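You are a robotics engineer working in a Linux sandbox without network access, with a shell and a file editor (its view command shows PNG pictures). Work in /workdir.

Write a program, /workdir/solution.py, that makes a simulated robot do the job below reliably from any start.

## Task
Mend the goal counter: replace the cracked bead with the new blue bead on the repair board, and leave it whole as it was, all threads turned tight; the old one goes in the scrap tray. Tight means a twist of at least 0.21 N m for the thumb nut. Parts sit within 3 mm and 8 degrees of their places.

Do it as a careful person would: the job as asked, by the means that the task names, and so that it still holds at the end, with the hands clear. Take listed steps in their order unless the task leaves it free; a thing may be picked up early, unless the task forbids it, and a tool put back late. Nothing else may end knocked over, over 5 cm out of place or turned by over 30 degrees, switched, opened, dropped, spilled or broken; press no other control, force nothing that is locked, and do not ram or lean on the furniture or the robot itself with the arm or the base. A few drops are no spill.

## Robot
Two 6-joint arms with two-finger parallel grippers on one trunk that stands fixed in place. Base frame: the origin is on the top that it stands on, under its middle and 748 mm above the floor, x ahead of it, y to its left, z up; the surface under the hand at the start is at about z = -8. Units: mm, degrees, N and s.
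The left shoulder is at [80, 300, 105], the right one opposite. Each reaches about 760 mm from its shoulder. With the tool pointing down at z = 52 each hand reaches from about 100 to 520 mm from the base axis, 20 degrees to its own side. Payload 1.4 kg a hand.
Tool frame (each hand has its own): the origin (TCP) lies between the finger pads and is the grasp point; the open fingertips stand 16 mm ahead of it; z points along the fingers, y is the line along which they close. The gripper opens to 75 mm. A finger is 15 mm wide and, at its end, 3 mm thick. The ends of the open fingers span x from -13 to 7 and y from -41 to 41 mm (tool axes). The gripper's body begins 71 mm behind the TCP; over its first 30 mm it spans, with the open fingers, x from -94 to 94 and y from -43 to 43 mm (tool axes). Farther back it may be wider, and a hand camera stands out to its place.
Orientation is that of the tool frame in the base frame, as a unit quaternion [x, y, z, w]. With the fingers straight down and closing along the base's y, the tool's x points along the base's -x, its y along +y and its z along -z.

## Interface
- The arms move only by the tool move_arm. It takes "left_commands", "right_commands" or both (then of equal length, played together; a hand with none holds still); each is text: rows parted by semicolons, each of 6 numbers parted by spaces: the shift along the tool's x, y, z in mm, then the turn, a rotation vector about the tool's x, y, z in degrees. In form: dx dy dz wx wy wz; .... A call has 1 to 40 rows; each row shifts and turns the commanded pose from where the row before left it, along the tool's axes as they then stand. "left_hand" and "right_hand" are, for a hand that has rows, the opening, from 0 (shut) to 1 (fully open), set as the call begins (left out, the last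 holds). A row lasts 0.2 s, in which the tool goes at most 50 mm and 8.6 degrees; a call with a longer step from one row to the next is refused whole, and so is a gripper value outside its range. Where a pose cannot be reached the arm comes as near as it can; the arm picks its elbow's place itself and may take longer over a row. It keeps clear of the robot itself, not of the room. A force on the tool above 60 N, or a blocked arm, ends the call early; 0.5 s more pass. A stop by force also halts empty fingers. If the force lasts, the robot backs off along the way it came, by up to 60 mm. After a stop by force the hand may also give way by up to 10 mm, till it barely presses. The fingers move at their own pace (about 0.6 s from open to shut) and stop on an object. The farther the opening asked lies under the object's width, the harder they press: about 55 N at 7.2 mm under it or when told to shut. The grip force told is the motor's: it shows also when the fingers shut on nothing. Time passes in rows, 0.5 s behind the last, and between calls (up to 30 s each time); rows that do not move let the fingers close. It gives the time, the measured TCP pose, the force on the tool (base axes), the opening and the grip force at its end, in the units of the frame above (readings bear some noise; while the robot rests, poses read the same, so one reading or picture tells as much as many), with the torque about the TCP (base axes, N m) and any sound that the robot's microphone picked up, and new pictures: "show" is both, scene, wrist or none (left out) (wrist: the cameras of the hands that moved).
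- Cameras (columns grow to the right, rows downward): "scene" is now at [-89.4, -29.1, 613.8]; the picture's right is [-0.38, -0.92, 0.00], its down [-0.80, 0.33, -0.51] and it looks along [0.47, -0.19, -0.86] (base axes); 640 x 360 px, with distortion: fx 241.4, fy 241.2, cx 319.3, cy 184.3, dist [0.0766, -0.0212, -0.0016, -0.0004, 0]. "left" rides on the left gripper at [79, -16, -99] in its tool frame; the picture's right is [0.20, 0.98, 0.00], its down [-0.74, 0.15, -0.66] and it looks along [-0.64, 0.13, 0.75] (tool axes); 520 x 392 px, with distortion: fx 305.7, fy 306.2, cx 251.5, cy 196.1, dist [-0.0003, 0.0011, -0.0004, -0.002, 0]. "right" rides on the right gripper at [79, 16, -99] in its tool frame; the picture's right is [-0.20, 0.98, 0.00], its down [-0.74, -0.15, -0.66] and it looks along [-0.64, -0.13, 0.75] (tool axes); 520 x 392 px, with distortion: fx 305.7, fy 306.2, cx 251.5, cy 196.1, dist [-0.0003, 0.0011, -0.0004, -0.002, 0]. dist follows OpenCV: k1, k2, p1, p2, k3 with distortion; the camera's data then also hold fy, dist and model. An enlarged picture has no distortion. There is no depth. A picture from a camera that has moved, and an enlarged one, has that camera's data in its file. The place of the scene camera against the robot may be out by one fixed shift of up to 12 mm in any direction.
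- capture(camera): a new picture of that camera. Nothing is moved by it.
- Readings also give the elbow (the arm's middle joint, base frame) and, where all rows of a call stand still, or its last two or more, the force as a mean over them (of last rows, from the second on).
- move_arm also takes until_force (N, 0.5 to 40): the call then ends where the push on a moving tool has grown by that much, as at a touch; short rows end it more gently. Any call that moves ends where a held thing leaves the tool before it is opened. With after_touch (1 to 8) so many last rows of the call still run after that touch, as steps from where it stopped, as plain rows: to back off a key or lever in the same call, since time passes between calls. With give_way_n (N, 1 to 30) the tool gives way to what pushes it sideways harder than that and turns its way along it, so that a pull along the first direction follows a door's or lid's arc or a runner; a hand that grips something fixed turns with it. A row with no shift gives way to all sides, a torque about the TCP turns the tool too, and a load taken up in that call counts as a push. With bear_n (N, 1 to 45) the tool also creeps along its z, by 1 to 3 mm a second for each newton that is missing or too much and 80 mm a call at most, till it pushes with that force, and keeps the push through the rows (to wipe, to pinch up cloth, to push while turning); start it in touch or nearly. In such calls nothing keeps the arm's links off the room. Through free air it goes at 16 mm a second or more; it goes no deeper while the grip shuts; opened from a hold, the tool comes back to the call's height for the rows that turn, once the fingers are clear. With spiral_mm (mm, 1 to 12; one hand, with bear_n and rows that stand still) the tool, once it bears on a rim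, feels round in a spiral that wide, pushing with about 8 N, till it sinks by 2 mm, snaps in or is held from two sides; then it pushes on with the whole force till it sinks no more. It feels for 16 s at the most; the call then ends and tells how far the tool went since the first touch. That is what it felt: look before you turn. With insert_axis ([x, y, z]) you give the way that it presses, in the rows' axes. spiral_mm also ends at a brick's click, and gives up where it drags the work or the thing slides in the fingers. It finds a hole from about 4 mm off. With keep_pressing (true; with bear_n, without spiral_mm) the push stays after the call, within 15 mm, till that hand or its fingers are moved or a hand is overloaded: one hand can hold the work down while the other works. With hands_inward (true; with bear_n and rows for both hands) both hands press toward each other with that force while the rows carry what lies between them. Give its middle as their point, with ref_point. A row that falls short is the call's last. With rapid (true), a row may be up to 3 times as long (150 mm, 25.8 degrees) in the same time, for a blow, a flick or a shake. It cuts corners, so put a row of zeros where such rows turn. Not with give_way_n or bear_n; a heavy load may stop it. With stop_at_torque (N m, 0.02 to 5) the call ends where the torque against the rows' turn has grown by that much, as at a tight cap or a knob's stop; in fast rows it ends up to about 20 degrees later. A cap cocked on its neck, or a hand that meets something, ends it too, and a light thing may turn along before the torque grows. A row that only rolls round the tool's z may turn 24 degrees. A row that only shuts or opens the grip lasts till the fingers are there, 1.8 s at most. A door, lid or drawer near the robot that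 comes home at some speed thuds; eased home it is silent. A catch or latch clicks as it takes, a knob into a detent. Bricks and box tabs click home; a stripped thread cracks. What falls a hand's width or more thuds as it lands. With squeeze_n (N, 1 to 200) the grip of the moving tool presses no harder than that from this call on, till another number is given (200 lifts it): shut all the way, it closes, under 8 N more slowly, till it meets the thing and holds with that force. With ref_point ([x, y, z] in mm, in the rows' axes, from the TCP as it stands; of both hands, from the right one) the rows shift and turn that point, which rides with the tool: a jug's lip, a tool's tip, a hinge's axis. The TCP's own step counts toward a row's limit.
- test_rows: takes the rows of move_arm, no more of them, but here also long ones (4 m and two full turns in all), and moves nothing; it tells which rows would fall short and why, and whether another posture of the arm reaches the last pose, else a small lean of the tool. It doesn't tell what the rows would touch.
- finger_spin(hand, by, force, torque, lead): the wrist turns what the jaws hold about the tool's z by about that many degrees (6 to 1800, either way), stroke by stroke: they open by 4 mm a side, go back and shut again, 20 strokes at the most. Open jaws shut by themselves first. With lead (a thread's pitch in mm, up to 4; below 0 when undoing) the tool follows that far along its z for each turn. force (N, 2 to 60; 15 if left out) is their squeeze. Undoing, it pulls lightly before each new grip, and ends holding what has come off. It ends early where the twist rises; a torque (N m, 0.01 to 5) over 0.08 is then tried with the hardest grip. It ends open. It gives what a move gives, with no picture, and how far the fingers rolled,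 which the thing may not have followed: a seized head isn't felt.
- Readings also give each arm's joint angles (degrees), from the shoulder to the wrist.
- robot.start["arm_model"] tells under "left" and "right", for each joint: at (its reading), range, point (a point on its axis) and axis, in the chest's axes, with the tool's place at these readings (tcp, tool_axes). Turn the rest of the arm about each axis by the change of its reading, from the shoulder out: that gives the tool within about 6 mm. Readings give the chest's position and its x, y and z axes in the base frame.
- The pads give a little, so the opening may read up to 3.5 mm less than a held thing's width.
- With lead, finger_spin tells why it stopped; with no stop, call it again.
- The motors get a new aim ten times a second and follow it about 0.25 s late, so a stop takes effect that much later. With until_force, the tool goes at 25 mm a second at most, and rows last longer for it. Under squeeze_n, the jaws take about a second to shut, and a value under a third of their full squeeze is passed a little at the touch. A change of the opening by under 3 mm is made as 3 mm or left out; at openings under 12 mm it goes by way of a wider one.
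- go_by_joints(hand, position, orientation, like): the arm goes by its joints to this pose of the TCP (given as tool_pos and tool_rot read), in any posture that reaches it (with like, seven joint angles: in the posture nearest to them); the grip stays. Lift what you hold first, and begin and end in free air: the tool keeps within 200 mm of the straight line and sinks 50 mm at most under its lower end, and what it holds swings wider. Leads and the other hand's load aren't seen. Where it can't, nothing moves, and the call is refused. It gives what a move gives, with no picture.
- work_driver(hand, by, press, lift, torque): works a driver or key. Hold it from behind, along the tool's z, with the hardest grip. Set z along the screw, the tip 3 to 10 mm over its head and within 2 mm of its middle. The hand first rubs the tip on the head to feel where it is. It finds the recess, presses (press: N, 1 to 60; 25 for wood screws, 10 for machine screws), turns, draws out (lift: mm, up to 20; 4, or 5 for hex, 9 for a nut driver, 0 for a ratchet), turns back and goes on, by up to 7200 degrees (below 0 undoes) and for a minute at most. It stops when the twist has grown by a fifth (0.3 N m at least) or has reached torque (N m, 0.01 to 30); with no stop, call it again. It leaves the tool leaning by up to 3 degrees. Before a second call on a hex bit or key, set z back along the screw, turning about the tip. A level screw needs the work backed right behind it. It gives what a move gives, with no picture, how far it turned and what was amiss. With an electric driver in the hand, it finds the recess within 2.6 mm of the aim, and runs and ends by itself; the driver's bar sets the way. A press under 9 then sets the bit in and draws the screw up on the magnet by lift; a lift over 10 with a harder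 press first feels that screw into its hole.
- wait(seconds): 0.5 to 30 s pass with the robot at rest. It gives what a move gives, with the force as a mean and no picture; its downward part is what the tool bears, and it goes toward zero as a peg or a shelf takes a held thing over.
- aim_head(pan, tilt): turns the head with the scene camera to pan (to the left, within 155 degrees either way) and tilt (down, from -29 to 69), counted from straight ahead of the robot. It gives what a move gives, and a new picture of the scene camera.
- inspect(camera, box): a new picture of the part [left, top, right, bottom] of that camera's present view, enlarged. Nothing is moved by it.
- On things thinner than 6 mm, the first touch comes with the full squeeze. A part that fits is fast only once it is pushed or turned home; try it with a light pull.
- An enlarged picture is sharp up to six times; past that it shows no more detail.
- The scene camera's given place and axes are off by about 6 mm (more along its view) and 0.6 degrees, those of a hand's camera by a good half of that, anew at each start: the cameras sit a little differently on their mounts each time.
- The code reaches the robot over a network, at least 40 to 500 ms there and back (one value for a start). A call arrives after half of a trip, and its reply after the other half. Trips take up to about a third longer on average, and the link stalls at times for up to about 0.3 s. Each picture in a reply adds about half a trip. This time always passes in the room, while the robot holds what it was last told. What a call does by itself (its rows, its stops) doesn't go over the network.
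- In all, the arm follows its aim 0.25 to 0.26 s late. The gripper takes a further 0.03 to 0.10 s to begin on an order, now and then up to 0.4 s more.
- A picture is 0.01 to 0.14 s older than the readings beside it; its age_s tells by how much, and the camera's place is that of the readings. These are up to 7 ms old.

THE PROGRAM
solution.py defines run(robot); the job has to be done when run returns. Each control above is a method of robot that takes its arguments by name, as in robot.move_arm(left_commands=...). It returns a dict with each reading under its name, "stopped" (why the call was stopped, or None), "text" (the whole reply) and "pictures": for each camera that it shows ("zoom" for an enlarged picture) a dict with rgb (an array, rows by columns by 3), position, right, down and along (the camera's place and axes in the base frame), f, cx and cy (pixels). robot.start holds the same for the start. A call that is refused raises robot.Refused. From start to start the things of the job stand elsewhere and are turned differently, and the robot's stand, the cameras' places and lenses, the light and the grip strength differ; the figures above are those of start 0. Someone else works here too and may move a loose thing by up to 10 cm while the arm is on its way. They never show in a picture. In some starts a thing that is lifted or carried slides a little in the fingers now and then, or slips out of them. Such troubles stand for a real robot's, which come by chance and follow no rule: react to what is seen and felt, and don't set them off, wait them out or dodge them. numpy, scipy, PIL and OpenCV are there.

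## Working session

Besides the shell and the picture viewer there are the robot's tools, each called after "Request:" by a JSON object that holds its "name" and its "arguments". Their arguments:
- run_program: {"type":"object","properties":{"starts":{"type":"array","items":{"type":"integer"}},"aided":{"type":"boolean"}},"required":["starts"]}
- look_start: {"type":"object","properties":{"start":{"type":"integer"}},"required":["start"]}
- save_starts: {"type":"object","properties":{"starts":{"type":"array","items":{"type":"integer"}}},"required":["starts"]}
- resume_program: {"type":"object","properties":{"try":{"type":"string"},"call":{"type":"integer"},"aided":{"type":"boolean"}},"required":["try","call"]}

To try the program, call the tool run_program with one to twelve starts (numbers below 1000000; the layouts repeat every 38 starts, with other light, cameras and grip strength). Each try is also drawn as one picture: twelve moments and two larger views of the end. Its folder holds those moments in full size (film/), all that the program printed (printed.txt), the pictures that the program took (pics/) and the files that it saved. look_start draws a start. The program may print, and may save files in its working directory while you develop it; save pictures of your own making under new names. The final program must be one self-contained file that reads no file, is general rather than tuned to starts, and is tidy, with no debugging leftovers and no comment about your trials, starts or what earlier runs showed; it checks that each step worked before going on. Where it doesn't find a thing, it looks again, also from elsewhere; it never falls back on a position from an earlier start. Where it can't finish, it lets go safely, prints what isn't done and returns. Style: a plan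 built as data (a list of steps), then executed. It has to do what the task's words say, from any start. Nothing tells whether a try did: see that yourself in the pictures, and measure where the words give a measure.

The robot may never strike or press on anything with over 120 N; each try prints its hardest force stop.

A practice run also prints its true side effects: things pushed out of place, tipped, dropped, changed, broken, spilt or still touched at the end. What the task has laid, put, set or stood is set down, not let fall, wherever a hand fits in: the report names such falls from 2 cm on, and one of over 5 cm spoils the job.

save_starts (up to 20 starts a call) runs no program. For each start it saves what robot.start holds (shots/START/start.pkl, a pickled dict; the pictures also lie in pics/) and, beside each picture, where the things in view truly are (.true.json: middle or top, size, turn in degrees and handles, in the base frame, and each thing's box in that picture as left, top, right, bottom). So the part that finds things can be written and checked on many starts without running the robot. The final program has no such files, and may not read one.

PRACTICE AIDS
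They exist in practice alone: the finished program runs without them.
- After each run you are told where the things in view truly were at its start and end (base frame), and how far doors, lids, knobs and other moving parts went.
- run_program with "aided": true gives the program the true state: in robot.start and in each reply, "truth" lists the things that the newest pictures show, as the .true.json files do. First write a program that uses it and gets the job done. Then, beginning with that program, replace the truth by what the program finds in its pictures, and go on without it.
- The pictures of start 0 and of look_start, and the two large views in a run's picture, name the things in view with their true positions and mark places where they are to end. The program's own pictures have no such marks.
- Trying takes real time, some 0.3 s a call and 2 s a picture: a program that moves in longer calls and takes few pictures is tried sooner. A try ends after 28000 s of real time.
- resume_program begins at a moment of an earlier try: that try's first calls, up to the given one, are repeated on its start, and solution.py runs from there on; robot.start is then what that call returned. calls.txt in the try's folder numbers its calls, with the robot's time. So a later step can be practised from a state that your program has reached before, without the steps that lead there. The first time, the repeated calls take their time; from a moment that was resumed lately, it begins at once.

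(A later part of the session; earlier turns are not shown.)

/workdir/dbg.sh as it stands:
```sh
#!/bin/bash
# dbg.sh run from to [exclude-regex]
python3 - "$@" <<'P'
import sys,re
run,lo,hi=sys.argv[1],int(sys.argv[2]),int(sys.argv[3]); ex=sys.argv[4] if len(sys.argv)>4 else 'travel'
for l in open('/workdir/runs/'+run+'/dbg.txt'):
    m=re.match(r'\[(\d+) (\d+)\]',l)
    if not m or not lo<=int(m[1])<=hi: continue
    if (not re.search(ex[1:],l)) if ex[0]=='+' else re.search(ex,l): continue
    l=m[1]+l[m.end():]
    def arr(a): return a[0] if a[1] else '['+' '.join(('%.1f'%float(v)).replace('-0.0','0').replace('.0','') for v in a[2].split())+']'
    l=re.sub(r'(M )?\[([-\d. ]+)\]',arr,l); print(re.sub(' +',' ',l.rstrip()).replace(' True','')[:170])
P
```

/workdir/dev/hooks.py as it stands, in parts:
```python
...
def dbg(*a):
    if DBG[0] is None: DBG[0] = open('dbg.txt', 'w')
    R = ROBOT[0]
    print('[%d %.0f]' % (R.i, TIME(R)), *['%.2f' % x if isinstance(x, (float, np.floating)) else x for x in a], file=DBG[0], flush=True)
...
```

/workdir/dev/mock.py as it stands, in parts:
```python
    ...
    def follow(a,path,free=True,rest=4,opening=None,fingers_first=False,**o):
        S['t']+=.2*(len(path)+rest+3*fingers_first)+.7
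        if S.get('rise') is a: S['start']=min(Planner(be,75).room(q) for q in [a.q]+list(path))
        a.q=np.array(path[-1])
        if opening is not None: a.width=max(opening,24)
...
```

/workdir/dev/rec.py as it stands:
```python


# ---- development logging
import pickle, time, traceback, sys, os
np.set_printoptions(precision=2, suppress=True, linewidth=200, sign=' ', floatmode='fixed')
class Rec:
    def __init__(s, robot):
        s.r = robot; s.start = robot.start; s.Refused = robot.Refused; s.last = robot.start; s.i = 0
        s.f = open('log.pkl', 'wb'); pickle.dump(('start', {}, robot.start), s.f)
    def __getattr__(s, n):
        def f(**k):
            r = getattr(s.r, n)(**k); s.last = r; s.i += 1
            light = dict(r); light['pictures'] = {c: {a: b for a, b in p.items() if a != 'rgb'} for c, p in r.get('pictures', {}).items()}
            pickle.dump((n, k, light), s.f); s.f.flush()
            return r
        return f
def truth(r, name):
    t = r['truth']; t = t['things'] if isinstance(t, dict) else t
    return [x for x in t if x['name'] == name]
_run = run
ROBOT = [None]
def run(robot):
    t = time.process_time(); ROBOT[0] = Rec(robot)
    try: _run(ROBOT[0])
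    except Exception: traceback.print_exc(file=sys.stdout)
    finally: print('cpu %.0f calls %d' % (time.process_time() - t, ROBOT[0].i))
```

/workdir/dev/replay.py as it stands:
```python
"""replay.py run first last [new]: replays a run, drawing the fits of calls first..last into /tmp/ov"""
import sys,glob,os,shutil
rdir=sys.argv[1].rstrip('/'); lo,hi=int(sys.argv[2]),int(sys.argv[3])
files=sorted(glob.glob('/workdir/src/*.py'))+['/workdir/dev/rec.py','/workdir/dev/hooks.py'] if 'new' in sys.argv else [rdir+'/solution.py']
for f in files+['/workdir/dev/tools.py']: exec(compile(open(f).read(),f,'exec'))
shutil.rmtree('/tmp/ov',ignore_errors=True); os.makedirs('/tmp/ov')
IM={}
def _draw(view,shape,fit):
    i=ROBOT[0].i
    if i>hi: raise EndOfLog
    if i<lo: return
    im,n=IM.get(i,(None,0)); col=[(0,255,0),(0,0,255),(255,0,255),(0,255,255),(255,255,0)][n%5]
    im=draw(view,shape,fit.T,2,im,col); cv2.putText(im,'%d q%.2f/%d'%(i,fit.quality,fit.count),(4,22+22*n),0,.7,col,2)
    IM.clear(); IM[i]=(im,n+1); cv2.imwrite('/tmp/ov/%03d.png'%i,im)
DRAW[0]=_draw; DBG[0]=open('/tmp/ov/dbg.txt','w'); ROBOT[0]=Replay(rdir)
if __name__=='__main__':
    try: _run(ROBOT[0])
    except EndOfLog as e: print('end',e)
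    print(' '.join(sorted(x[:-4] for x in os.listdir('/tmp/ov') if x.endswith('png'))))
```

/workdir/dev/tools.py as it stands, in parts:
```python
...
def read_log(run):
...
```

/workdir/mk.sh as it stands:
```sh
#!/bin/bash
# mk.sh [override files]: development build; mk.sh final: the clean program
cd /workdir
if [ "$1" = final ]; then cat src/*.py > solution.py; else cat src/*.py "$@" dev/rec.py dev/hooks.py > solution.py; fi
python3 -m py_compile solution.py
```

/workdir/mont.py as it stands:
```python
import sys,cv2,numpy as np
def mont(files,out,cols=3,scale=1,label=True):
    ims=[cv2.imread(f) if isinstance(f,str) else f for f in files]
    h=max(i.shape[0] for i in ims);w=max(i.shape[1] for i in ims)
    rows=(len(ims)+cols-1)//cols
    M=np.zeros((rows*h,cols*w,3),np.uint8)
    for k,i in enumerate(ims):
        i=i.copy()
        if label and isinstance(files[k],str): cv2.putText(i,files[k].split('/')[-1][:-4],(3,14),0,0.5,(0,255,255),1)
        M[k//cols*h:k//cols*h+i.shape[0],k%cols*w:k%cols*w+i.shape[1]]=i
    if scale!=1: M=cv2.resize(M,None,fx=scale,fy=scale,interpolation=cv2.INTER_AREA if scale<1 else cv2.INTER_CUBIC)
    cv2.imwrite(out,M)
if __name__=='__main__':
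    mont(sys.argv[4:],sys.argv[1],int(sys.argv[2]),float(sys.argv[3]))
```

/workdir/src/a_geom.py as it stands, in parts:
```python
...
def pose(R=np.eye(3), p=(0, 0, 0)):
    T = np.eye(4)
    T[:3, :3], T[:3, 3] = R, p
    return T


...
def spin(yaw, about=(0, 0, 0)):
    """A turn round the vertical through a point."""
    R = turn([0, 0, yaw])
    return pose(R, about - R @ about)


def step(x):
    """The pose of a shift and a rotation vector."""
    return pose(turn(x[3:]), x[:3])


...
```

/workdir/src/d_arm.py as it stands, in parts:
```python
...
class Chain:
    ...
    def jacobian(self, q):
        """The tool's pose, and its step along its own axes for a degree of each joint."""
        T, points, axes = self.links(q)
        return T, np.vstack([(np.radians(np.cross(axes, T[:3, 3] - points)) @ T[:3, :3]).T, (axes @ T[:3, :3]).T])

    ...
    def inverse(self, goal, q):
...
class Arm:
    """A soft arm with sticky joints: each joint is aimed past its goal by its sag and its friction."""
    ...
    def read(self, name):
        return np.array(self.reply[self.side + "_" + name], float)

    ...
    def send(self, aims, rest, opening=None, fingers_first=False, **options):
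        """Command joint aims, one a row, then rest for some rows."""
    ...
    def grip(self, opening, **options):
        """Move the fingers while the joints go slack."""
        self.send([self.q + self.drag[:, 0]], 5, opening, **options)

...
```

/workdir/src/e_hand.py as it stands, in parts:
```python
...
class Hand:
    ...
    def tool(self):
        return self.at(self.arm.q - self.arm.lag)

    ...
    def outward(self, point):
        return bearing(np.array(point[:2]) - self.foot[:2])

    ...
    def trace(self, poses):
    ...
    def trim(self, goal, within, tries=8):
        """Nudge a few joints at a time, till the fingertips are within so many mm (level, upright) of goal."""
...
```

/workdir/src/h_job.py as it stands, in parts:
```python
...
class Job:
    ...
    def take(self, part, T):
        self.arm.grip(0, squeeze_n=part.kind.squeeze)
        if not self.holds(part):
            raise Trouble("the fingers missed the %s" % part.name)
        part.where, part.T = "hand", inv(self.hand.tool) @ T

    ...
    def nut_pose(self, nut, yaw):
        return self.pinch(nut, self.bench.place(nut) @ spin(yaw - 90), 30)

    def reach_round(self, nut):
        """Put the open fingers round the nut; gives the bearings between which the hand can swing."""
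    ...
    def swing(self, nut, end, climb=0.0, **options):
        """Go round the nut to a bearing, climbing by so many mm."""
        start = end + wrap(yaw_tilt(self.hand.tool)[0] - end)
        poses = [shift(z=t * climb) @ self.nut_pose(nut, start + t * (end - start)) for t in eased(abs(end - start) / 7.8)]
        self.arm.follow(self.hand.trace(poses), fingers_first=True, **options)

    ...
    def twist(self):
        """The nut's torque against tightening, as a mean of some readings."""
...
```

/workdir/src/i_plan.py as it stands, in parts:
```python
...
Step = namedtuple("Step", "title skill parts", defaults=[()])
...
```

View /tmp/a.png

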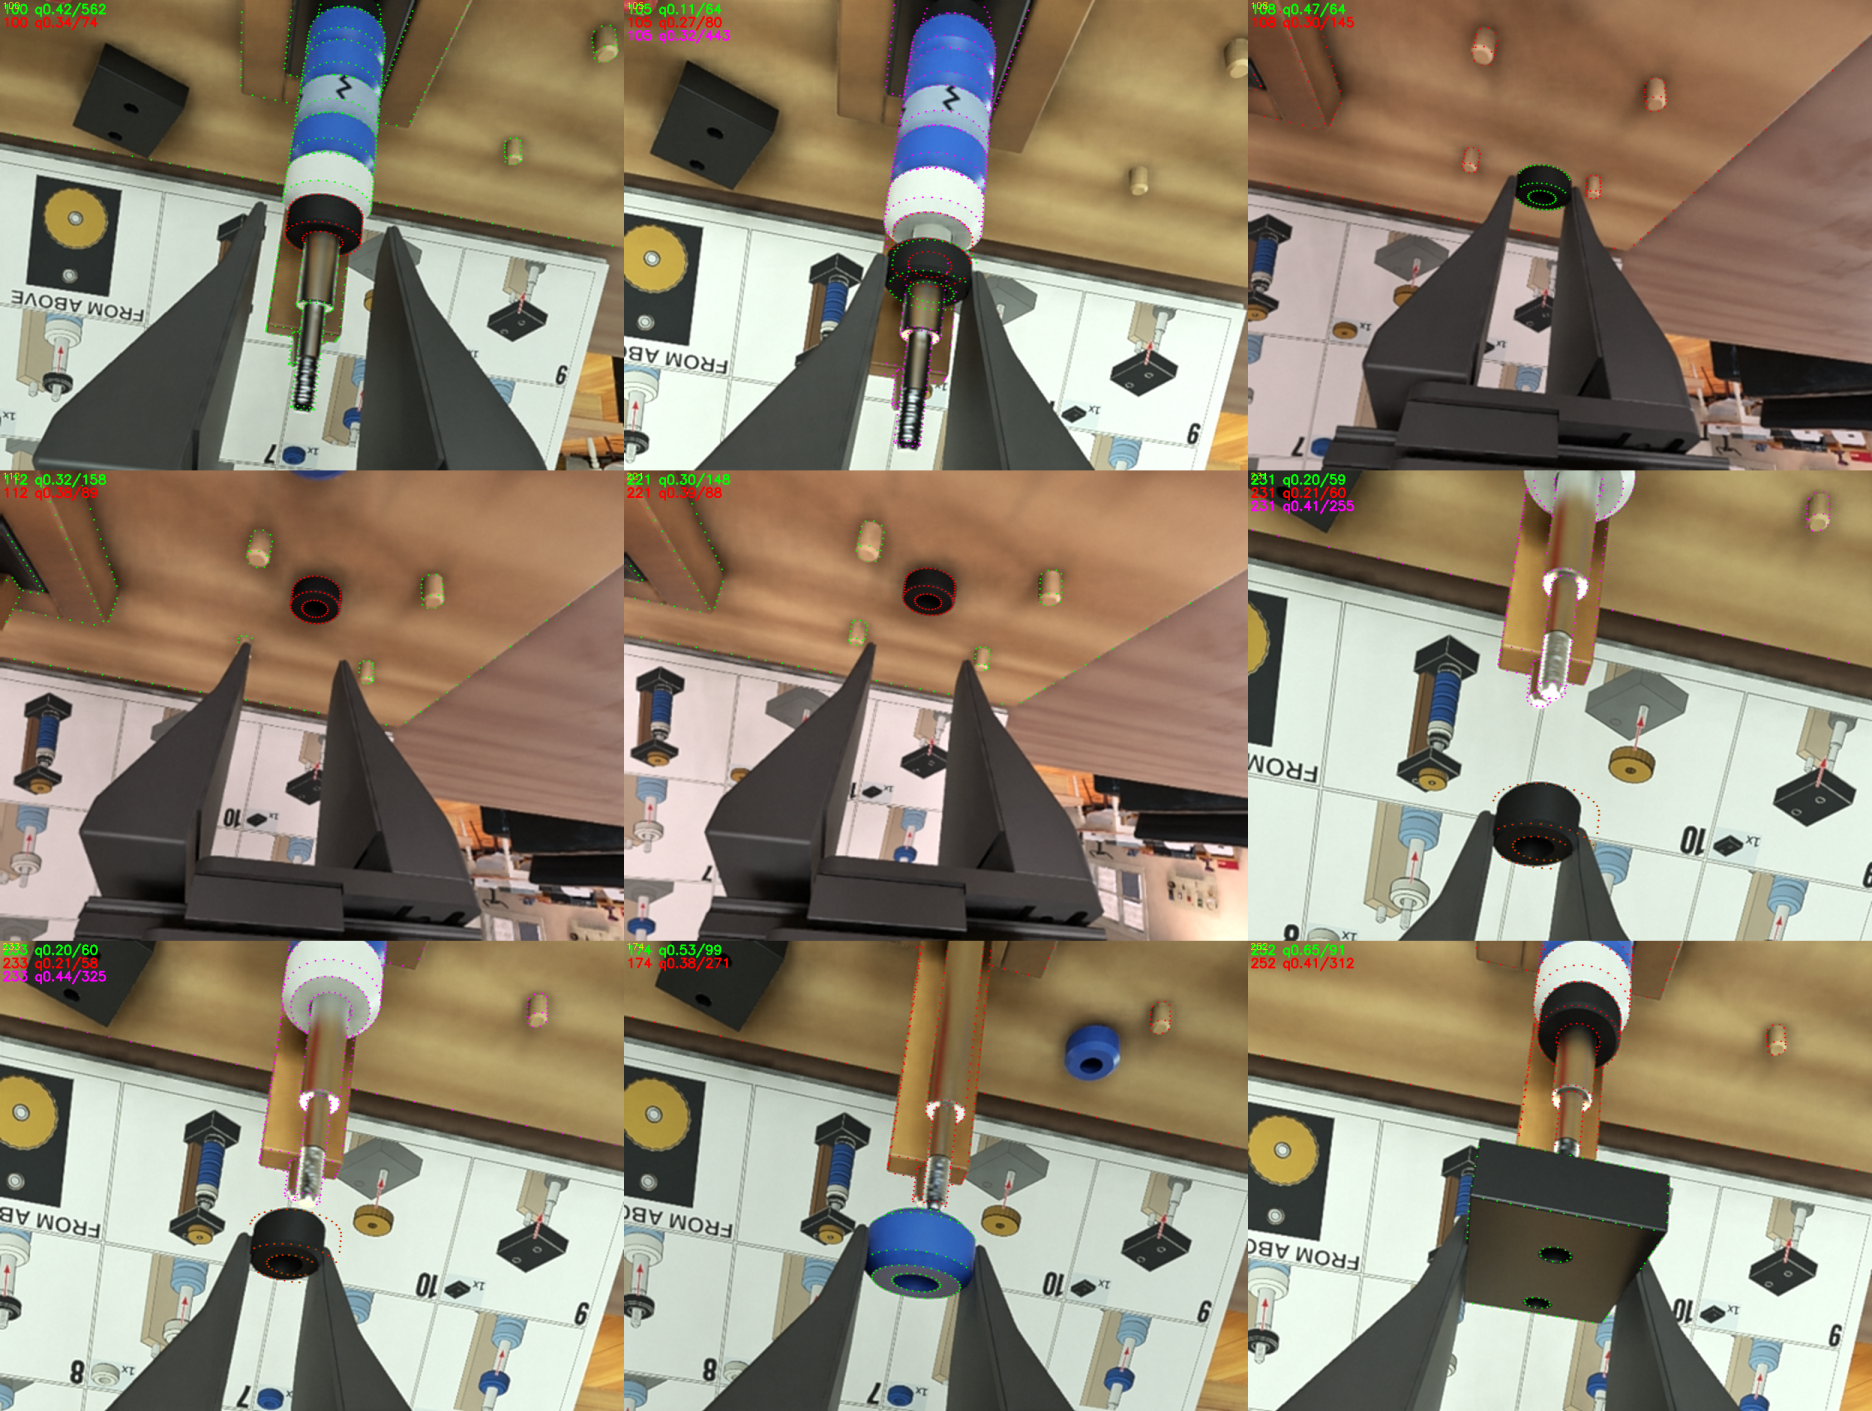

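```bash
cd /workdir && cat > t.py <<'E'
import glob
for f in sorted(glob.glob('/workdir/src/*.py'))+['/workdir/dev/tools.py']: exec(compile(open(f).read(),f,'exec'))
for run,lo,hi in (('runs/016_start9',66,80),('runs/016_start4',85,100)):
    L=read_log(run)
    class R: start=L[0][2]
    A=Arm(R,'left'); cmd=A.aim
    for i,(n,k,r) in enumerate(L):
        if n not in('move_arm','wait'): continue
        if 'left_commands' in k:
            for row in k['left_commands'].split(';'): cmd=cmd@step(np.array(row.split(),float))
        A.take(r)
        if r['stopped']: cmd=A.read_pose; print('STOP')
        if lo<=i<=hi or i<12: print(i,n,A.read_pose[:3,3],A.chain.inverse(cmd,A.q)-A.q)
E
python3 t.py
cat > dev/o_x3.py <<'E'

def probe(job):
    A, H, nut, R = job.arm, job.hand, job.bench.nut, job.bench.robot
    def show(t): dbg(t, A.chain.inverse(A.aim, A.q) - A.q, A.read_pose[:3, 3])
    P = A.aim
    for d in (40, -40):
        A.send([A.chain.inverse(A.aim, A.q) + d / 8], 4); show('rows')
    goal = P @ step([5, 5, 5, 3, 3, 3])
    A.take(R.go_by_joints(hand=A.side, position=list(goal[:3, 3]), orientation=list(Rotation.from_matrix(goal[:3, :3]).as_quat()), like=list(A.read('joint angles'))))
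    A.aim = goal; show('gbj')
    for d in (40, -40):
        A.send([A.chain.inverse(A.aim, A.q) + d / 8], 4); show('rows')
    low, high = job.reach_round(nut)
    start = high - 5
    job.swing(nut, start); H.trim(job.nut_pose(nut, start), (0.9, 1.2))
    A.grip(0, squeeze_n=200); held = H.tool
    def go(angle):
        A.follow(H.trace([spin(-angle) @ held]), free=False, rest=0)
        t = job.twist(); r = R.capture(camera=A.side)
        dbg('T', angle, t, A.width, [(x['yaw']) for n in ('thumb nut', 'counter frame', 'repair board') for x in truth(r, n)]); return t
    a = 0
    while a < 60:
        a += 3
        if go(a) > 0.41: break
    for i in range(10): a -= 1.5; go(a)
    for i in range(30):
        a += 4
        if go(a) > 1.3 or a > high - low - 5: break
    dbg(R.last['truth'])
def repair_plan(bench): return [Step('probe', probe)]
ATTEMPTS = 1
E
./mk.sh dev/o_x3.py
```

```text
1 move_arm [ 321.30  300.50  290.80] [ 1.25 -2.98  3.51 -1.45  1.71  1.18]
2 move_arm [ 321.30  300.50  290.80] [ 1.25 -2.98  3.51 -1.45  1.71  1.18]
5 move_arm [ 256.40  325.10  228.40] [ 0.59 -2.31  3.00 -1.24  1.44  1.34]
8 move_arm [ 309.10  287.90  208.10] [ 1.46 -0.87  1.18 -0.63  1.78  1.95]
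10 move_arm [ 293.10  355.00  206.10] [-0.45 -2.64  2.78 -1.48 -0.69 -0.41]
66 move_arm [ 331.30  330.30  179.20] [-0.07 -1.97  2.24 -2.21 -0.54  0.28]
67 move_arm [ 332.10  320.60  179.70] [ 1.35 -1.46  1.74 -1.28  1.87  2.16]
68 move_arm [ 332.20  321.40  182.40] [ 0.71 -1.71  1.27 -1.27  0.50  1.04]
70 move_arm [ 334.00  320.70  210.50] [ 1.04 -1.50  1.85 -1.25  1.25  1.62]
STOP
71 move_arm [ 300.10  466.90   54.00] [ 0.01  0.03 -0.04  0.05  0.02  0.01]
72 wait [ 300.40  466.80   53.70] [-0.09  0.06 -0.17  0.26 -0.06  0.03]
73 move_arm [ 300.50  466.70   53.70] [-0.13  0.05 -0.17  0.27 -0.08  0.02]
76 move_arm [ 283.50  158.10  292.70] [ 0.39 -0.33 -1.18  1.20 -0.40 -0.40]
78 move_arm [ 338.40  324.10  199.20] [-0.67  1.03  0.15 -0.64  0.11 -0.72]
80 move_arm [ 345.40  308.50  170.10] [ 0.12  1.16  1.62 -0.27  0.34  0.60]
1 move_arm [ 320.70  297.20  289.60] [ 1.23 -1.68  1.76  0.11  1.30 -0.57]
2 move_arm [ 320.70  297.30  289.50] [ 1.25 -1.68  1.74  0.11  1.30 -0.56]
5 move_arm [ 273.50  239.30  226.50] [ 1.37 -0.22  1.58  0.05  1.27  1.05]
8 move_arm [ 303.00  163.20  211.30] [ 1.16 -0.05  0.42 -1.43  1.49  0.84]
10 move_arm [ 323.20  234.80  212.90] [ 0.44 -1.82  1.85 -0.43  0.03 -0.47]
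85 move_arm [ 349.30  186.70  145.30] [-0.13 -0.21  0.11 -0.41  0.55 -0.48]
86 move_arm [ 346.90  186.00  155.30] [-0.04  0.42 -0.82  0.17  0.26 -1.00]
88 move_arm [ 347.30  188.20  194.70] [-0.07  0.50 -0.72  0.02  1.19  0.21]
STOP
89 move_arm [ 432.60   92.30   56.90] [-0.01 -0.01  0.02 -0.03 -0.02 -0.01]
90 wait [ 432.50   92.80   55.90] [ 0.07 -0.05 -0.15  0.12  0.04 -0.07]
91 move_arm [ 432.50   92.70   55.80] [ 0.06 -0.07 -0.14  0.13  0.04 -0.07]
94 move_arm [ 271.10  138.60  298.60] [ 0.65 -0.85 -0.91  0.95  0.50 -0.55]
97 move_arm [ 335.20  183.30  187.30] [-0.51  0.60  0.95 -0.93  0.80  0.63]
99 move_arm [ 340.10  188.30  117.10] [-0.35  0.47  1.01 -0.79  0.68 -0.41]
```

Request:
{"name": "run_program", "arguments": {"starts": [4,11,2], "aided": true}}

```text
start 4: the program ran to its end; ended at 289 s after 273 calls; force stops 0; side effects: sc nut is still touched; picture: runs/017_start4/film.png
truly, at the start (base frame, mm): blue bead middle [344.0, 190.0, 39.0], turned -91.0 degrees; blue bead middle [344.0, 190.0, 52.0], turned -91.0 degrees; blue bead middle [301.0, 293.0, 10.0], turned -57.0 degrees; blue bead middle [344.0, 190.0, 78.0], turned -91.0 degrees; white bead middle [344.0, 190.0, 91.0], turned -91.0 degrees; rubber bumper middle [344.0, 190.0, 102.0], turned -91.0 degrees; end bracket middle [353.0, 190.0, 132.0], turned -91.0 degrees; thumb nut middle [344.0, 190.0, 144.0], turned -91.0 degrees; cracked bead middle [344.0, 190.0, 65.0], turned -91.0 degrees; scrap top [314.0, 49.0, 7.0], turned -91.0 degrees; linen napkin middle [357.0, -332.0, 11.0], its own corners [[379.0, -318.0, -5.0], [394.0, -416.0, -2.0], [415.0, -410.0, 16.0], [372.0, -199.0, -5.0]], 28% lying open; counter frame middle [352.0, 190.0, 77.0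], turned -91.0 degrees; repair board middle [344.0, 190.0, 8.0], turned -91.0 degrees; guest tray leaflet middle [605.0, -364.0, 127.0], turned -91.0 degrees; goal counter leaflet middle [607.0, 199.0, 127.0], turned -92.0 degrees; scrap tray middle [314.0, 49.0, 13.0], turned -91.0 degrees
truly, at the end (base frame, mm): blue bead middle [344.0, 190.0, 39.0], turned -92.0 degrees; blue bead middle [344.0, 190.0, 52.0], turned -92.0 degrees; blue bead middle [301.0, 294.0, 10.0], turned -57.0 degrees; blue bead middle [344.0, 190.0, 78.0], turned -92.0 degrees; white bead middle [344.0, 190.0, 91.0], turned -92.0 degrees; rubber bumper middle [344.0, 190.0, 102.0], turned -92.0 degrees; end bracket middle [353.0, 190.0, 132.0], turned -93.0 degrees; thumb nut middle [344.0, 190.0, 144.0], turned -153.0 degrees; cracked bead middle [344.0, 190.0, 65.0], turned -92.0 degrees; scrap top [314.0, 50.0, 7.0], turned -91.0 degrees; counter frame middle [352.0, 190.0, 77.0], turned -92.0 degrees; repair board middle [344.0, 190.0, 8.0], turned -91.0 degrees; scrap tray middle [314.0, 50.0, 13.0], turned -91.0 degrees; goal counter leaflet middle [607.0, 199.0, 127.0], turned -92.0 degrees; linen napkin middle [357.0, -332.0, 11.0], its own corners [[379.0, -318.0, -5.0], [394.0, -416.0, -2.0], [415.0, -410.0, 16.0], [372.0, -199.0, -5.0]], 28% lying open; guest tray leaflet middle [605.0, -364.0, 127.0], turned -91.0 degrees
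The counter is mended.
cpu 8 calls 273

start 11: the program ran to its end; ended at 298 s after 257 calls; force stops 0; side effects: sc nut is still touched; picture: runs/017_start11/film.png
truly, at the start (base frame, mm): blue bead middle [372.0, 257.0, 37.0], turned -95.0 degrees; blue bead middle [372.0, 257.0, 50.0], turned -95.0 degrees; blue bead middle [350.0, 456.0, 7.0], turned 102.0 degrees; blue bead middle [372.0, 257.0, 78.0], turned -95.0 degrees; white bead middle [372.0, 257.0, 92.0], turned -95.0 degrees; rubber bumper middle [372.0, 257.0, 103.0], turned -95.0 degrees; end bracket middle [382.0, 256.0, 134.0], turned -95.0 degrees; thumb nut middle [372.0, 257.0, 147.0], turned -95.0 degrees; cracked bead middle [372.0, 257.0, 64.0], turned -95.0 degrees; scrap top [331.0, 112.0, 4.0], turned -95.0 degrees; linen napkin middle [351.0, -265.0, 7.0], its own corners [[374.0, -252.0, -9.0], [383.0, -351.0, -6.0], [404.0, -347.0, 12.0], [374.0, -133.0, -9.0]], 28% lying open; guest tray leaflet middle [596.0, -313.0, 123.0], turned -95.0 degrees; counter frame middle [380.0, 256.0, 77.0], turned -95.0 degrees; blue shorts middle [350.0, 856.0, 17.0], its own corners (two of the hem, then the upper outer ends) [[276.0, 890.0, -8.0], [453.0, 883.0, -8.0], [339.0, 852.0, 12.0], [332.0, 882.0, 19.0]], the middle of its top edge [282.0, 902.0, 15.0], 21% lying open; repair board middle [372.0, 257.0, 5.0], turned -95.0 degrees; scrap tray middle [331.0, 112.0, 11.0], turned -95.0 degrees
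truly, at the end (base frame, mm): blue bead middle [372.0, 259.0, 38.0], turned -96.0 degrees; blue bead middle [372.0, 259.0, 51.0], turned -96.0 degrees; blue bead middle [351.0, 457.0, 7.0], turned 101.0 degrees; blue bead middle [372.0, 260.0, 79.0], turned -96.0 degrees; white bead middle [372.0, 261.0, 92.0], turned -96.0 degrees; rubber bumper middle [372.0, 261.0, 104.0], turned -96.0 degrees; end bracket middle [382.0, 261.0, 135.0], turned -96.0 degrees; thumb nut middle [372.0, 263.0, 148.0], turned 169.0 degrees; cracked bead middle [372.0, 260.0, 65.0], turned -96.0 degrees; scrap top [330.0, 113.0, 4.0], turned -95.0 degrees; counter frame middle [380.0, 259.0, 78.0], turned -96.0 degrees; repair board middle [372.0, 257.0, 5.0], turned -95.0 degrees; scrap tray middle [330.0, 113.0, 11.0], turned -95.0 degrees; goal counter leaflet middle [641.0, 248.0, 123.0], turned -94.0 degrees; linen napkin middle [351.0, -265.0, 7.0], its own corners [[374.0, -252.0, -9.0], [383.0, -351.0, -6.0], [404.0, -347.0, 12.0], [374.0, -133.0, -9.0]], 28% lying open; guest tray leaflet middle [596.0, -313.0, 123.0], turned -95.0 degrees
The counter is mended.
cpu 8 calls 257

start 2: the program ran to its end; ended at 342 s after 265 calls; force stops 0; side effects: sc nut is still touched; picture: runs/017_start2/film.png
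truly, at the start (base frame, mm): blue bead middle [336.0, -179.0, 46.0], turned -39.0 degrees; blue bead middle [336.0, -179.0, 60.0], turned -39.0 degrees; blue bead middle [140.0, -107.0, 16.0], turned -39.0 degrees; blue bead middle [336.0, -179.0, 88.0], turned -39.0 degrees; white bead middle [336.0, -179.0, 103.0], turned -39.0 degrees; rubber bumper middle [336.0, -179.0, 114.0], turned -39.0 degrees; end bracket middle [342.0, -172.0, 146.0], turned -39.0 degrees; thumb nut middle [336.0, -179.0, 160.0], turned -39.0 degrees; cracked bead middle [336.0, -179.0, 74.0], turned -39.0 degrees; scrap top [434.0, -297.0, 12.0], turned -39.0 degrees; scrap tray middle [434.0, -297.0, 19.0], turned -39.0 degrees; counter frame middle [341.0, -173.0, 88.0], turned -39.0 degrees; repair board middle [336.0, -179.0, 14.0], turned -39.0 degrees; goal counter leaflet middle [501.0, 28.0, 132.0], turned -39.0 degrees; linen napkin middle [756.0, -488.0, 16.0], its own corners [[758.0, -462.0, 0.0], [845.0, -510.0, 2.0], [854.0, -491.0, 20.0], [660.0, -395.0, 0.0]], 28% lying open
truly, at the end (base frame, mm): blue bead middle [335.0, -179.0, 46.0], turned -40.0 degrees; blue bead middle [335.0, -179.0, 60.0], turned -40.0 degrees; blue bead middle [140.0, -107.0, 16.0], turned -39.0 degrees; blue bead middle [335.0, -180.0, 89.0], turned -40.0 degrees; white bead middle [335.0, -180.0, 103.0], turned -40.0 degrees; rubber bumper middle [335.0, -180.0, 114.0], turned -40.0 degrees; end bracket middle [341.0, -172.0, 146.0], turned -40.0 degrees; thumb nut middle [335.0, -179.0, 160.0], turned -91.0 degrees; cracked bead middle [335.0, -179.0, 74.0], turned -40.0 degrees; scrap top [434.0, -297.0, 12.0], turned -39.0 degrees; counter frame middle [340.0, -173.0, 88.0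], turned -40.0 degrees; repair board middle [335.0, -179.0, 14.0], turned -39.0 degrees; scrap tray middle [434.0, -297.0, 19.0], turned -39.0 degrees; goal counter leaflet middle [501.0, 28.0, 132.0], turned -39.0 degrees
The counter is mended.
cpu 8 calls 265
```

```bash
cd /workdir; for s in 4 11 2; do echo "start $s"; grep -E "rows|gbj|##|!!" runs/017_start$s/dbg.txt | cut -c1-160; grep -E "\] T " runs/017_start$s/dbg.txt | sed -e 's/.*T //' -e 's/\.0,/,/g' -e 's/\.0\]/]/' | awk '{printf "%s:%s,w%s,%s ", $1,$2,substr($3,1,4),$4}' | tr -d '['; echo; done; tail -1 runs/017_start4/dbg.txt | grep -o "{'name': 'thumb nut'[^}]*}"
```

```text
start 4
[21 42] rows [ 0.96 -0.44  1.60 -0.56  1.12  0.44] [ 310.10  277.00  246.90]
[22 44] rows [ 0.01 -1.01  1.01 -2.16  0.15 -0.83] [ 317.70  285.70  295.20]
[23 45] gbj [-0.33  0.58  0.05 -0.01 -1.12 -1.42] [ 319.20  292.00  293.60]
[24 47] rows [ 0.52  0.20  0.56  0.56  0.55  0.70] [ 309.00  281.10  239.70]
[25 48] rows [-0.42 -0.24 -0.64 -0.55 -0.52 -0.65] [ 319.00  290.40  285.30]
3:0.18,w26.5,-93, 6:0.18,w26.5,-96, 9:0.20,w26.5,-99, 12:0.27,w26.5,-102, 15:0.29,w26.5,-105, 18:0.32,w26.5,-108, 21:0.34,w26.5,-111, 24:0.38,w26.5,-114, 27:0.42,w26.5,-116, 25.50:0.13,w26.5,-116, 24.00:-0.01,w26.5,-115, 22.50:-0.04,w26.4,-114, 21.00:-0.15,w26.4,-114, 19.50:-0.16,w26.3,-113, 18.00:-0.21,w26.3,-113, 16.50:-0.23,w26.3,-112, 15.00:-0.25,w26.3,-111, 13.50:-0.31,w26.1,-110, 12.00:-0.30,w26.1,-109, 16.00:0.10,w26.1,-111, 20.00:0.38,w26.1,-114, 24.00:0.42,w26.1,-117, 28.00:0.45,w26.3,-121, 32.00:0.49,w26.3,-125, 36.00:0.50,w26.3,-128, 40.00:0.55,w26.3,-131, 44.00:0.57,w26.3,-134, 48.00:0.62,w26.4,-136, 52.00:0.57,w26.7,-138, 56.00:0.52,w26.8,-139, 60.00:0.45,w26.9,-140, 64.00:0.38,w26.9,-141, 68.00:0.30,w26.7,-141, 72.00:0.18,w26.4,-141,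 76.00:0.29,w26.3,-142, 80.00:0.50,w26.3,-143, 84.00:0.58,w26.3,-144, 88.00:0.63,w26.5,-146, 92.00:0.56,w26.7,-147, 96.00:0.48,w26.9,-148, 100.00:0.43,w26.9,-149, 104.00:0.32,w26.8,-149, 108.00:0.25,w26.7,-149, 112.00:0.26,w26.3,-149, 116.00:0.36,w26.3,-150, 120.00:0.54,w26.3,-151, 124.00:0.62,w26.4,-152, 128.00:0.55,w26.7,-153, 
start 11
[21 47] rows [ 1.15 -0.75  0.94  0.87  0.81  0.31] [ 303.80  289.60  243.90]
[22 48] rows [ 0.02 -0.85 -0.13 -0.59 -0.97 -0.93] [ 310.30  299.60  289.80]
[23 50] gbj [-0.34  0.33 -0.86  0.95 -1.56 -1.69] [ 310.70  304.20  286.40]
[24 52] rows [ 0.32 -0.02  0.85  0.65  0.70  0.68] [ 298.50  291.50  240.30]
[25 53] rows [-0.77 -0.03 -0.37 -0.92 -1.02 -0.95] [ 305.40  301.10  284.10]
3:0.12,w28.1,-97, 6:0.19,w28.1,-100, 9:0.23,w28.1,-103, 12:0.27,w28.1,-106, 15:0.30,w28.1,-109, 18:0.31,w28.1,-111, 21:0.36,w28.1,-114, 24:0.38,w28.1,-117, 27:0.39,w28.1,-119, 30:0.47,w28.1,-122, 28.50:0.11,w28.1,-122, 27.00:-0.06,w28.1,-121, 25.50:-0.06,w28.1,-120, 24.00:-0.31,w28.1,-119, 22.50:-0.36,w28.1,-117, 21.00:-0.38,w28.1,-116, 19.50:-0.34,w28.1,-115, 18.00:-0.32,w28.1,-113, 16.50:-0.29,w28.1,-111, 15.00:-0.26,w28.1,-110, 19.00:0.10,w28.1,-112, 23.00:0.38,w28.1,-115, 27.00:0.43,w28.1,-119, 31.00:0.47,w28.1,-122, 35.00:0.54,w28.1,-126, 39.00:0.55,w28.1,-129, 43.00:0.59,w28.1,-133, 47.00:0.65,w28.1,-136, 51.00:0.67,w27.7,-140, 55.00:0.63,w27.7,-142, 59.00:0.66,w27.4,-144, 63.00:0.80,w27.4,-146, 67.00:0.85,w27.4,-150, 71.00:0.87,w27.4,-154, 75.00:0.94,w27.4,-157, 79.00:0.95,w27.7,-161, 83.00:0.98,w27.7,-165, 87.00:1.04,w27.7,-168, 91.00:1.10,w27.7,-172, 95.00:1.12,w27.7,-175, 99.00:1.18,w27.7,-178, 103.00:1.15,w27.7,178, 107.00:1.23,w27.7,175, 111.00:1.26,w28.1,172, 115.00:1.19,w28.1,169, 
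start 2
[21 48] rows [ 1.50 -1.72  2.94 -1.33  1.95  0.96] [ 310.20 -300.00  247.60]
[22 50] rows [ 0.64 -2.73  2.57 -2.45  0.40 -0.48] [ 320.40 -310.80  294.80]
[23 51] gbj [ 0.67 -0.55  0.68 -0.12  1.70  1.48] [ 319.70 -303.90  290.50]
[24 53] rows [ 0.31  0.32  0.36  0.66  0.66  0.49] [ 306.90 -294.50  240.70]
[25 55] rows [-0.73  0.02 -0.80 -0.70 -0.96 -0.87] [ 314.20 -303.90  284.20]
3:0.14,w28.9,-41, 6:0.17,w28.9,-44, 9:0.20,w28.9,-47, 12:0.25,w28.9,-49, 15:0.30,w28.9,-52, 18:0.31,w28.9,-54, 21:0.24,w28.6,-54, 24:0.18,w28.6,-54, 27:0.17,w28.2,-55, 30:0.29,w28.2,-55, 33:0.35,w28.2,-58, 36:0.40,w28.2,-60, 39:0.42,w28.2,-62, 37.50:0.12,w28.2,-63, 36.00:-0.04,w28.2,-62, 34.50:-0.13,w28.2,-61, 33.00:-0.18,w28.2,-60, 31.50:-0.28,w28.2,-59, 30.00:-0.31,w27.9,-58, 28.50:-0.30,w27.9,-56, 27.00:-0.30,w27.9,-55, 25.50:-0.28,w28.2,-53, 24.00:-0.28,w28.2,-52, 28.00:0.15,w28.2,-54, 32.00:0.34,w27.9,-57, 36.00:0.40,w27.9,-60, 40.00:0.45,w28.2,-64, 44.00:0.46,w28.2,-67, 48.00:0.52,w28.2,-70, 52.00:0.53,w28.2,-73, 56.00:0.62,w28.2,-76, 60.00:0.61,w28.2,-79, 64.00:0.59,w28.6,-81, 68.00:0.50,w28.6,-82, 72.00:0.47,w28.9,-83, 76.00:0.39,w28.9,-84, 80.00:0.29,w28.6,-84, 84.00:0.14,w28.6,-84, 88.00:0.25,w28.2,-84, 92.00:0.46,w28.2,-85, 96.00:0.58,w28.2,-86, 100.00:0.58,w28.6,-88, 104.00:0.54,w28.6,-89, 108.00:0.48,w28.9,-90, 112.00:0.42,w28.9,-90, 116.00:0.30,w28.9,-91, 
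{'name': 'thumb nut', 'centre': [344.0, 190.0, 144.0], 'size': [28.0, 28.0, 12.0], 'yaw': -153.0, 'tilt': 0, 'foot_top_z': [138.0, 151.0]}
```

```bash
cd /workdir && cat > t.py <<'E'
import glob
for f in sorted(glob.glob('/workdir/src/*.py'))+['/workdir/dev/tools.py']: exec(compile(open(f).read(),f,'exec'))
for run,side in (('runs/016_start9','left'),('runs/016_start4','left'),('runs/017_start11','left'),('runs/017_start2','right')):
    L=read_log(run)
    class R: start=L[0][2]
    A=Arm(R,side); cmd=None; D=[];TAU=[]
    for i,(n,k,r) in enumerate(L):
        if n not in('move_arm','wait','go_by_joints'): continue
        if side+'_commands' in k and cmd is not None:
            for row in k[side+'_commands'].split(';'): cmd=cmd@step(np.array(row.split(),float))
        A.take(r)
        if r['stopped']: cmd=A.read_pose; continue
        if n=='go_by_joints': cmd=pose(Rotation.from_quat(k['orientation']).as_matrix(),k['position']); continue
        if cmd is None: continue
        T,J=A.chain.jacobian(A.q); W=np.r_[A.read('contact_force')@T[:3,:3]/1000*57.3,A.read('moment')@T[:3,:3]]
        D.append(A.chain.inverse(cmd,A.q)-A.q); TAU.append(J.T@W)
    D=np.array(D);TAU=np.array(TAU)
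    print(run,len(D),'K Nm/rad',np.array([-np.polyfit(D[:,j],TAU[:,j],1)[0]*57.3 for j in range(6)]),'corr',np.array([np.corrcoef(D[:,j],TAU[:,j])[0,1] for j in range(6)]))
L=read_log('runs/016_start3'); last={}
for i,(n,k,r) in enumerate(L):
    t=r.get('truth'); 
    if not t or not r.get('pictures'): continue
    for x in (t['things'] if isinstance(t,dict) else t):
        if x['name'] in('scrap tray','repair board') or x['name']=='thumb nut' and 78<i<266:
            v=(x['centre'],x['yaw'])
            if last.get(x['name'])!=v: print(i,x['name'],v); last[x['name']]=v
E
python3 t.py; ./dbg.sh 016_start3 156 164 xx; python3 dev/replay.py runs/016_start9 99 99; cp /tmp/ov/099.png /tmp/b1.png;  python3 dev/replay.py runs/016_start3 159 263 >/dev/null; python3 mont.py /tmp/a.png 2 0.6 /tmp/b1.png /tmp/ov/263.png /tmp/ov/160.png /tmp/ov/164.png
```

```text
runs/016_start9 45 K Nm/rad [ 39.30  67.70  71.24   6.78   8.33   6.56] corr [-0.58 -0.98 -0.99 -0.85 -0.89 -0.72]
runs/016_start4 314 K Nm/rad [ 9.66  4.75 25.64 -8.53  0.65  6.43] corr [-0.31 -0.16 -0.74  0.41 -0.07 -0.90]
runs/017_start11 188 K Nm/rad [27.87 -3.63 24.58 -9.73  2.84  8.94] corr [-0.61  0.21 -0.80  0.70 -0.54 -0.99]
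runs/017_start2 195 K Nm/rad [ 18.74  -2.51  28.78 -22.41  -0.12   8.31] corr [-0.52  0.18 -0.87  0.87  0.02 -0.99]
0 repair board ([312.0, 108.0, 11.0], -89.0)
0 scrap tray ([189.0, 105.0, 16.0], 98.0)
36 scrap tray ([189.0, 104.0, 16.0], 98.0)
80 thumb nut ([349.0, 236.0, 12.0], -91.0)
164 scrap tray ([191.0, 101.0, 16.0], 98.0)
263 thumb nut ([401.0, 245.0, 12.0], -93.0)
322 repair board ([312.0, 109.0, 11.0], -89.0)
156 glide [0.5 -4.2 198.3] y90 t33 miss [-2.7 3 -2.5] F [-1.4 0.6 -1.4] w 24.80
157 travel [-6.7 -126 53.4] y61 t34 miss [2.1 -0.8 6.4] w 24.20
158 held cracked bead q0.36/101 d [-0.1 0.4 0.1 -3.5 0.1 0] at [-1.6 -122.5 40.6 -3 -0.5 -28.9]
158 locate q0.17/299 d [0.5 -0.1 0.4] s0.992 [-4.2 -127 60.2] y61 t34
158 tray q0.41/87 [3.2 -118.7 0 0.1 0 7.1]
159 travel [-0.7 -119.2 54.8] y10 t30 miss [-0.7 -2.2 -0.4] w 24.20
160 held cracked bead q0.38/101 d [0.1 0.3 -0.5 -2.4 0.1 0] at [2.6 -121 34.3 -8.2 6.5 -78.7]
160 locate q0.26/472 d [0.4 -0.2 0.1] s0.992 [-1 -121.6 54.5] y11 t30
160 tray q0.25/71 [1.9 -122.1 0 -0.1 -0.1 7.8]
161 glide [-1.7 -119.3 22.2] y10 t32 miss [1.2 0.1 2.2] F [-0.5 0.4 2.3] w 24.20
162 grip 37.80 {} w 38.40 f 0.10
163 glide [-1.4 -120.3 52.5] y10 t33 miss [-2.9 -2.1 -3.6] F [-0.4 -0.9 -1.4] w 38.40
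164 locate q0.27/460 d [-0.2 0 0.2] s0.992 [-4.5 -122.5 49.1] y10 t32
164 lying cracked bead q0.41/123 [3.5 -119.5 5.8 0.1 -0.1 -80.1] d [-1 -1 1.8]
164 == thread_on new bead
164 == pick_up new bead
Trying to undo the thumb nut: the arm stopped: stopped in row 12 (left hand): the held thing left the tool; the commanded pose is now the measured one.
Trying to take off the end bracket: the fingers missed the end bracket.
Trying to take off the end bracket: the end bracket is not in its place.
end 
099
```

View /tmp/a.png

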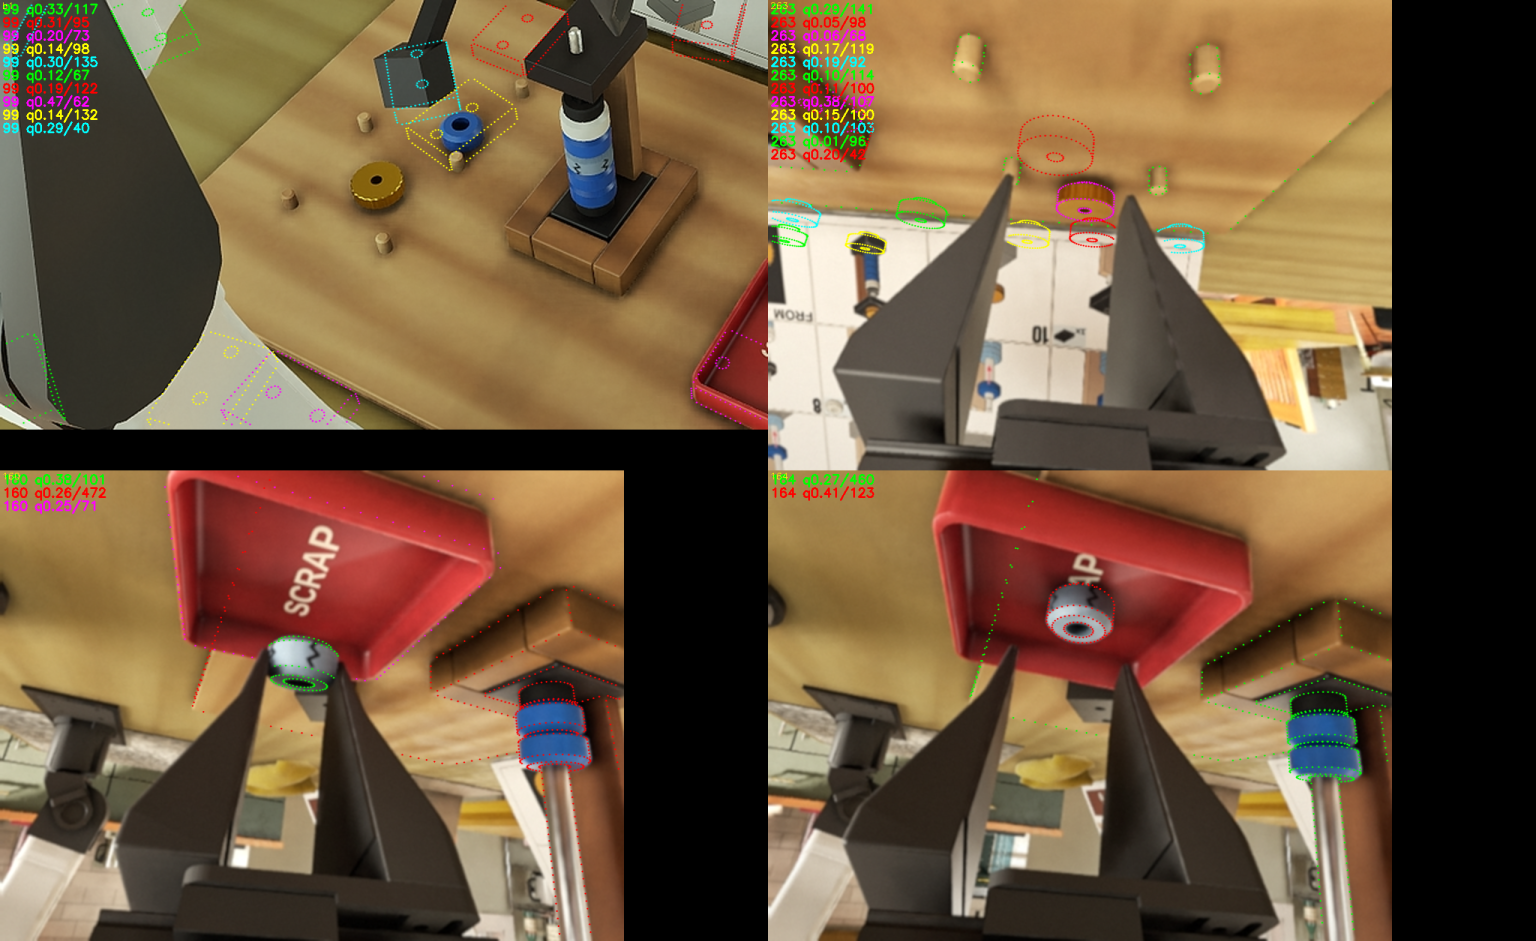

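```bash
cd /workdir && cat > t.py <<'E'
import sys
for r,hi in (('runs/016_start4',262),('runs/016_start3',262),('runs/016_start0',70),('runs/016_start9',68)):
    sys.argv=['x',r,'999',str(hi)]; G={'__name__':'x'}; exec(open('dev/replay.py').read(),G); globals().update({k:v for k,v in G.items() if k[0]!='_'})
    try: G['_run'](ROBOT[0])
    except EndOfLog: pass
    H=JOB[0].hand; A=H.arm; print(r,A.drag.T,H.zero)
    J=A.chain.jacobian(A.q)[1]; K=np.array([80,80,80,10,10,10.]); R=H.tool[:3,:3]
    Jw=R@J[:3]*57.3/1000; C=Jw@np.diag(1/K)@Jw.T*1000; print(H.tool[:3,3],H.outward((0,0)),'\n',C)
E
python3 t.py | grep -v Trying
```

```text
runs/016_start4 [[ 0.78 -0.96  0.80 -1.18  0.98  0.38]
 [ 0.30  0.93  0.77  0.81  0.41  0.58]] [-1.93  0.64  0.02  1.00  1.93 -1.26]
[   0.61    5.63  187.89] 69.77804472211392 
 [[ 4.60  0.83  0.62]
 [ 0.83  5.58  1.92]
 [ 0.62  1.92  2.80]]
runs/016_start3 [[ 0.84 -0.54  0.83 -1.57  0.33 -0.34]
 [ 0.20  1.13  0.81  0.79  0.26  0.23]] [-1.33  0.58 -0.19 -3.60 -1.89  0.46]
[-131.24   31.29   44.31] 52.8410650462114 
 [[ 4.15  0.59  0.72]
 [ 0.59  6.25  3.27]
 [ 0.72  3.27  2.99]]
runs/016_start0 [[ 0.99 -1.24  1.37 -0.95  1.13  0.27]
 [ 0.28  0.61  0.86  0.61  0.75  0.58]] [ 0.35  0.17  0.16 -5.31 -0.19 -1.47]
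[  1.81  -1.77 162.84] 61.42029722759814 
 [[ 4.97  1.34  0.22]
 [ 1.34  5.09  1.39]
 [ 0.22  1.39  2.06]]
runs/016_start9 [[ 0.36 -2.58  2.71 -2.65  0.17  0.66]
 [ 0.43  0.61  0.47  0.45  0.71  0.38]] [-0.20 -0.31 -0.77  1.47 -0.14  0.24]
[  3.15  -1.04 177.23] 97.45540644636534 
 [[ 3.73  0.40 -0.60]
 [ 0.40  6.39  1.21]
 [-0.60  1.21  2.03]]
```

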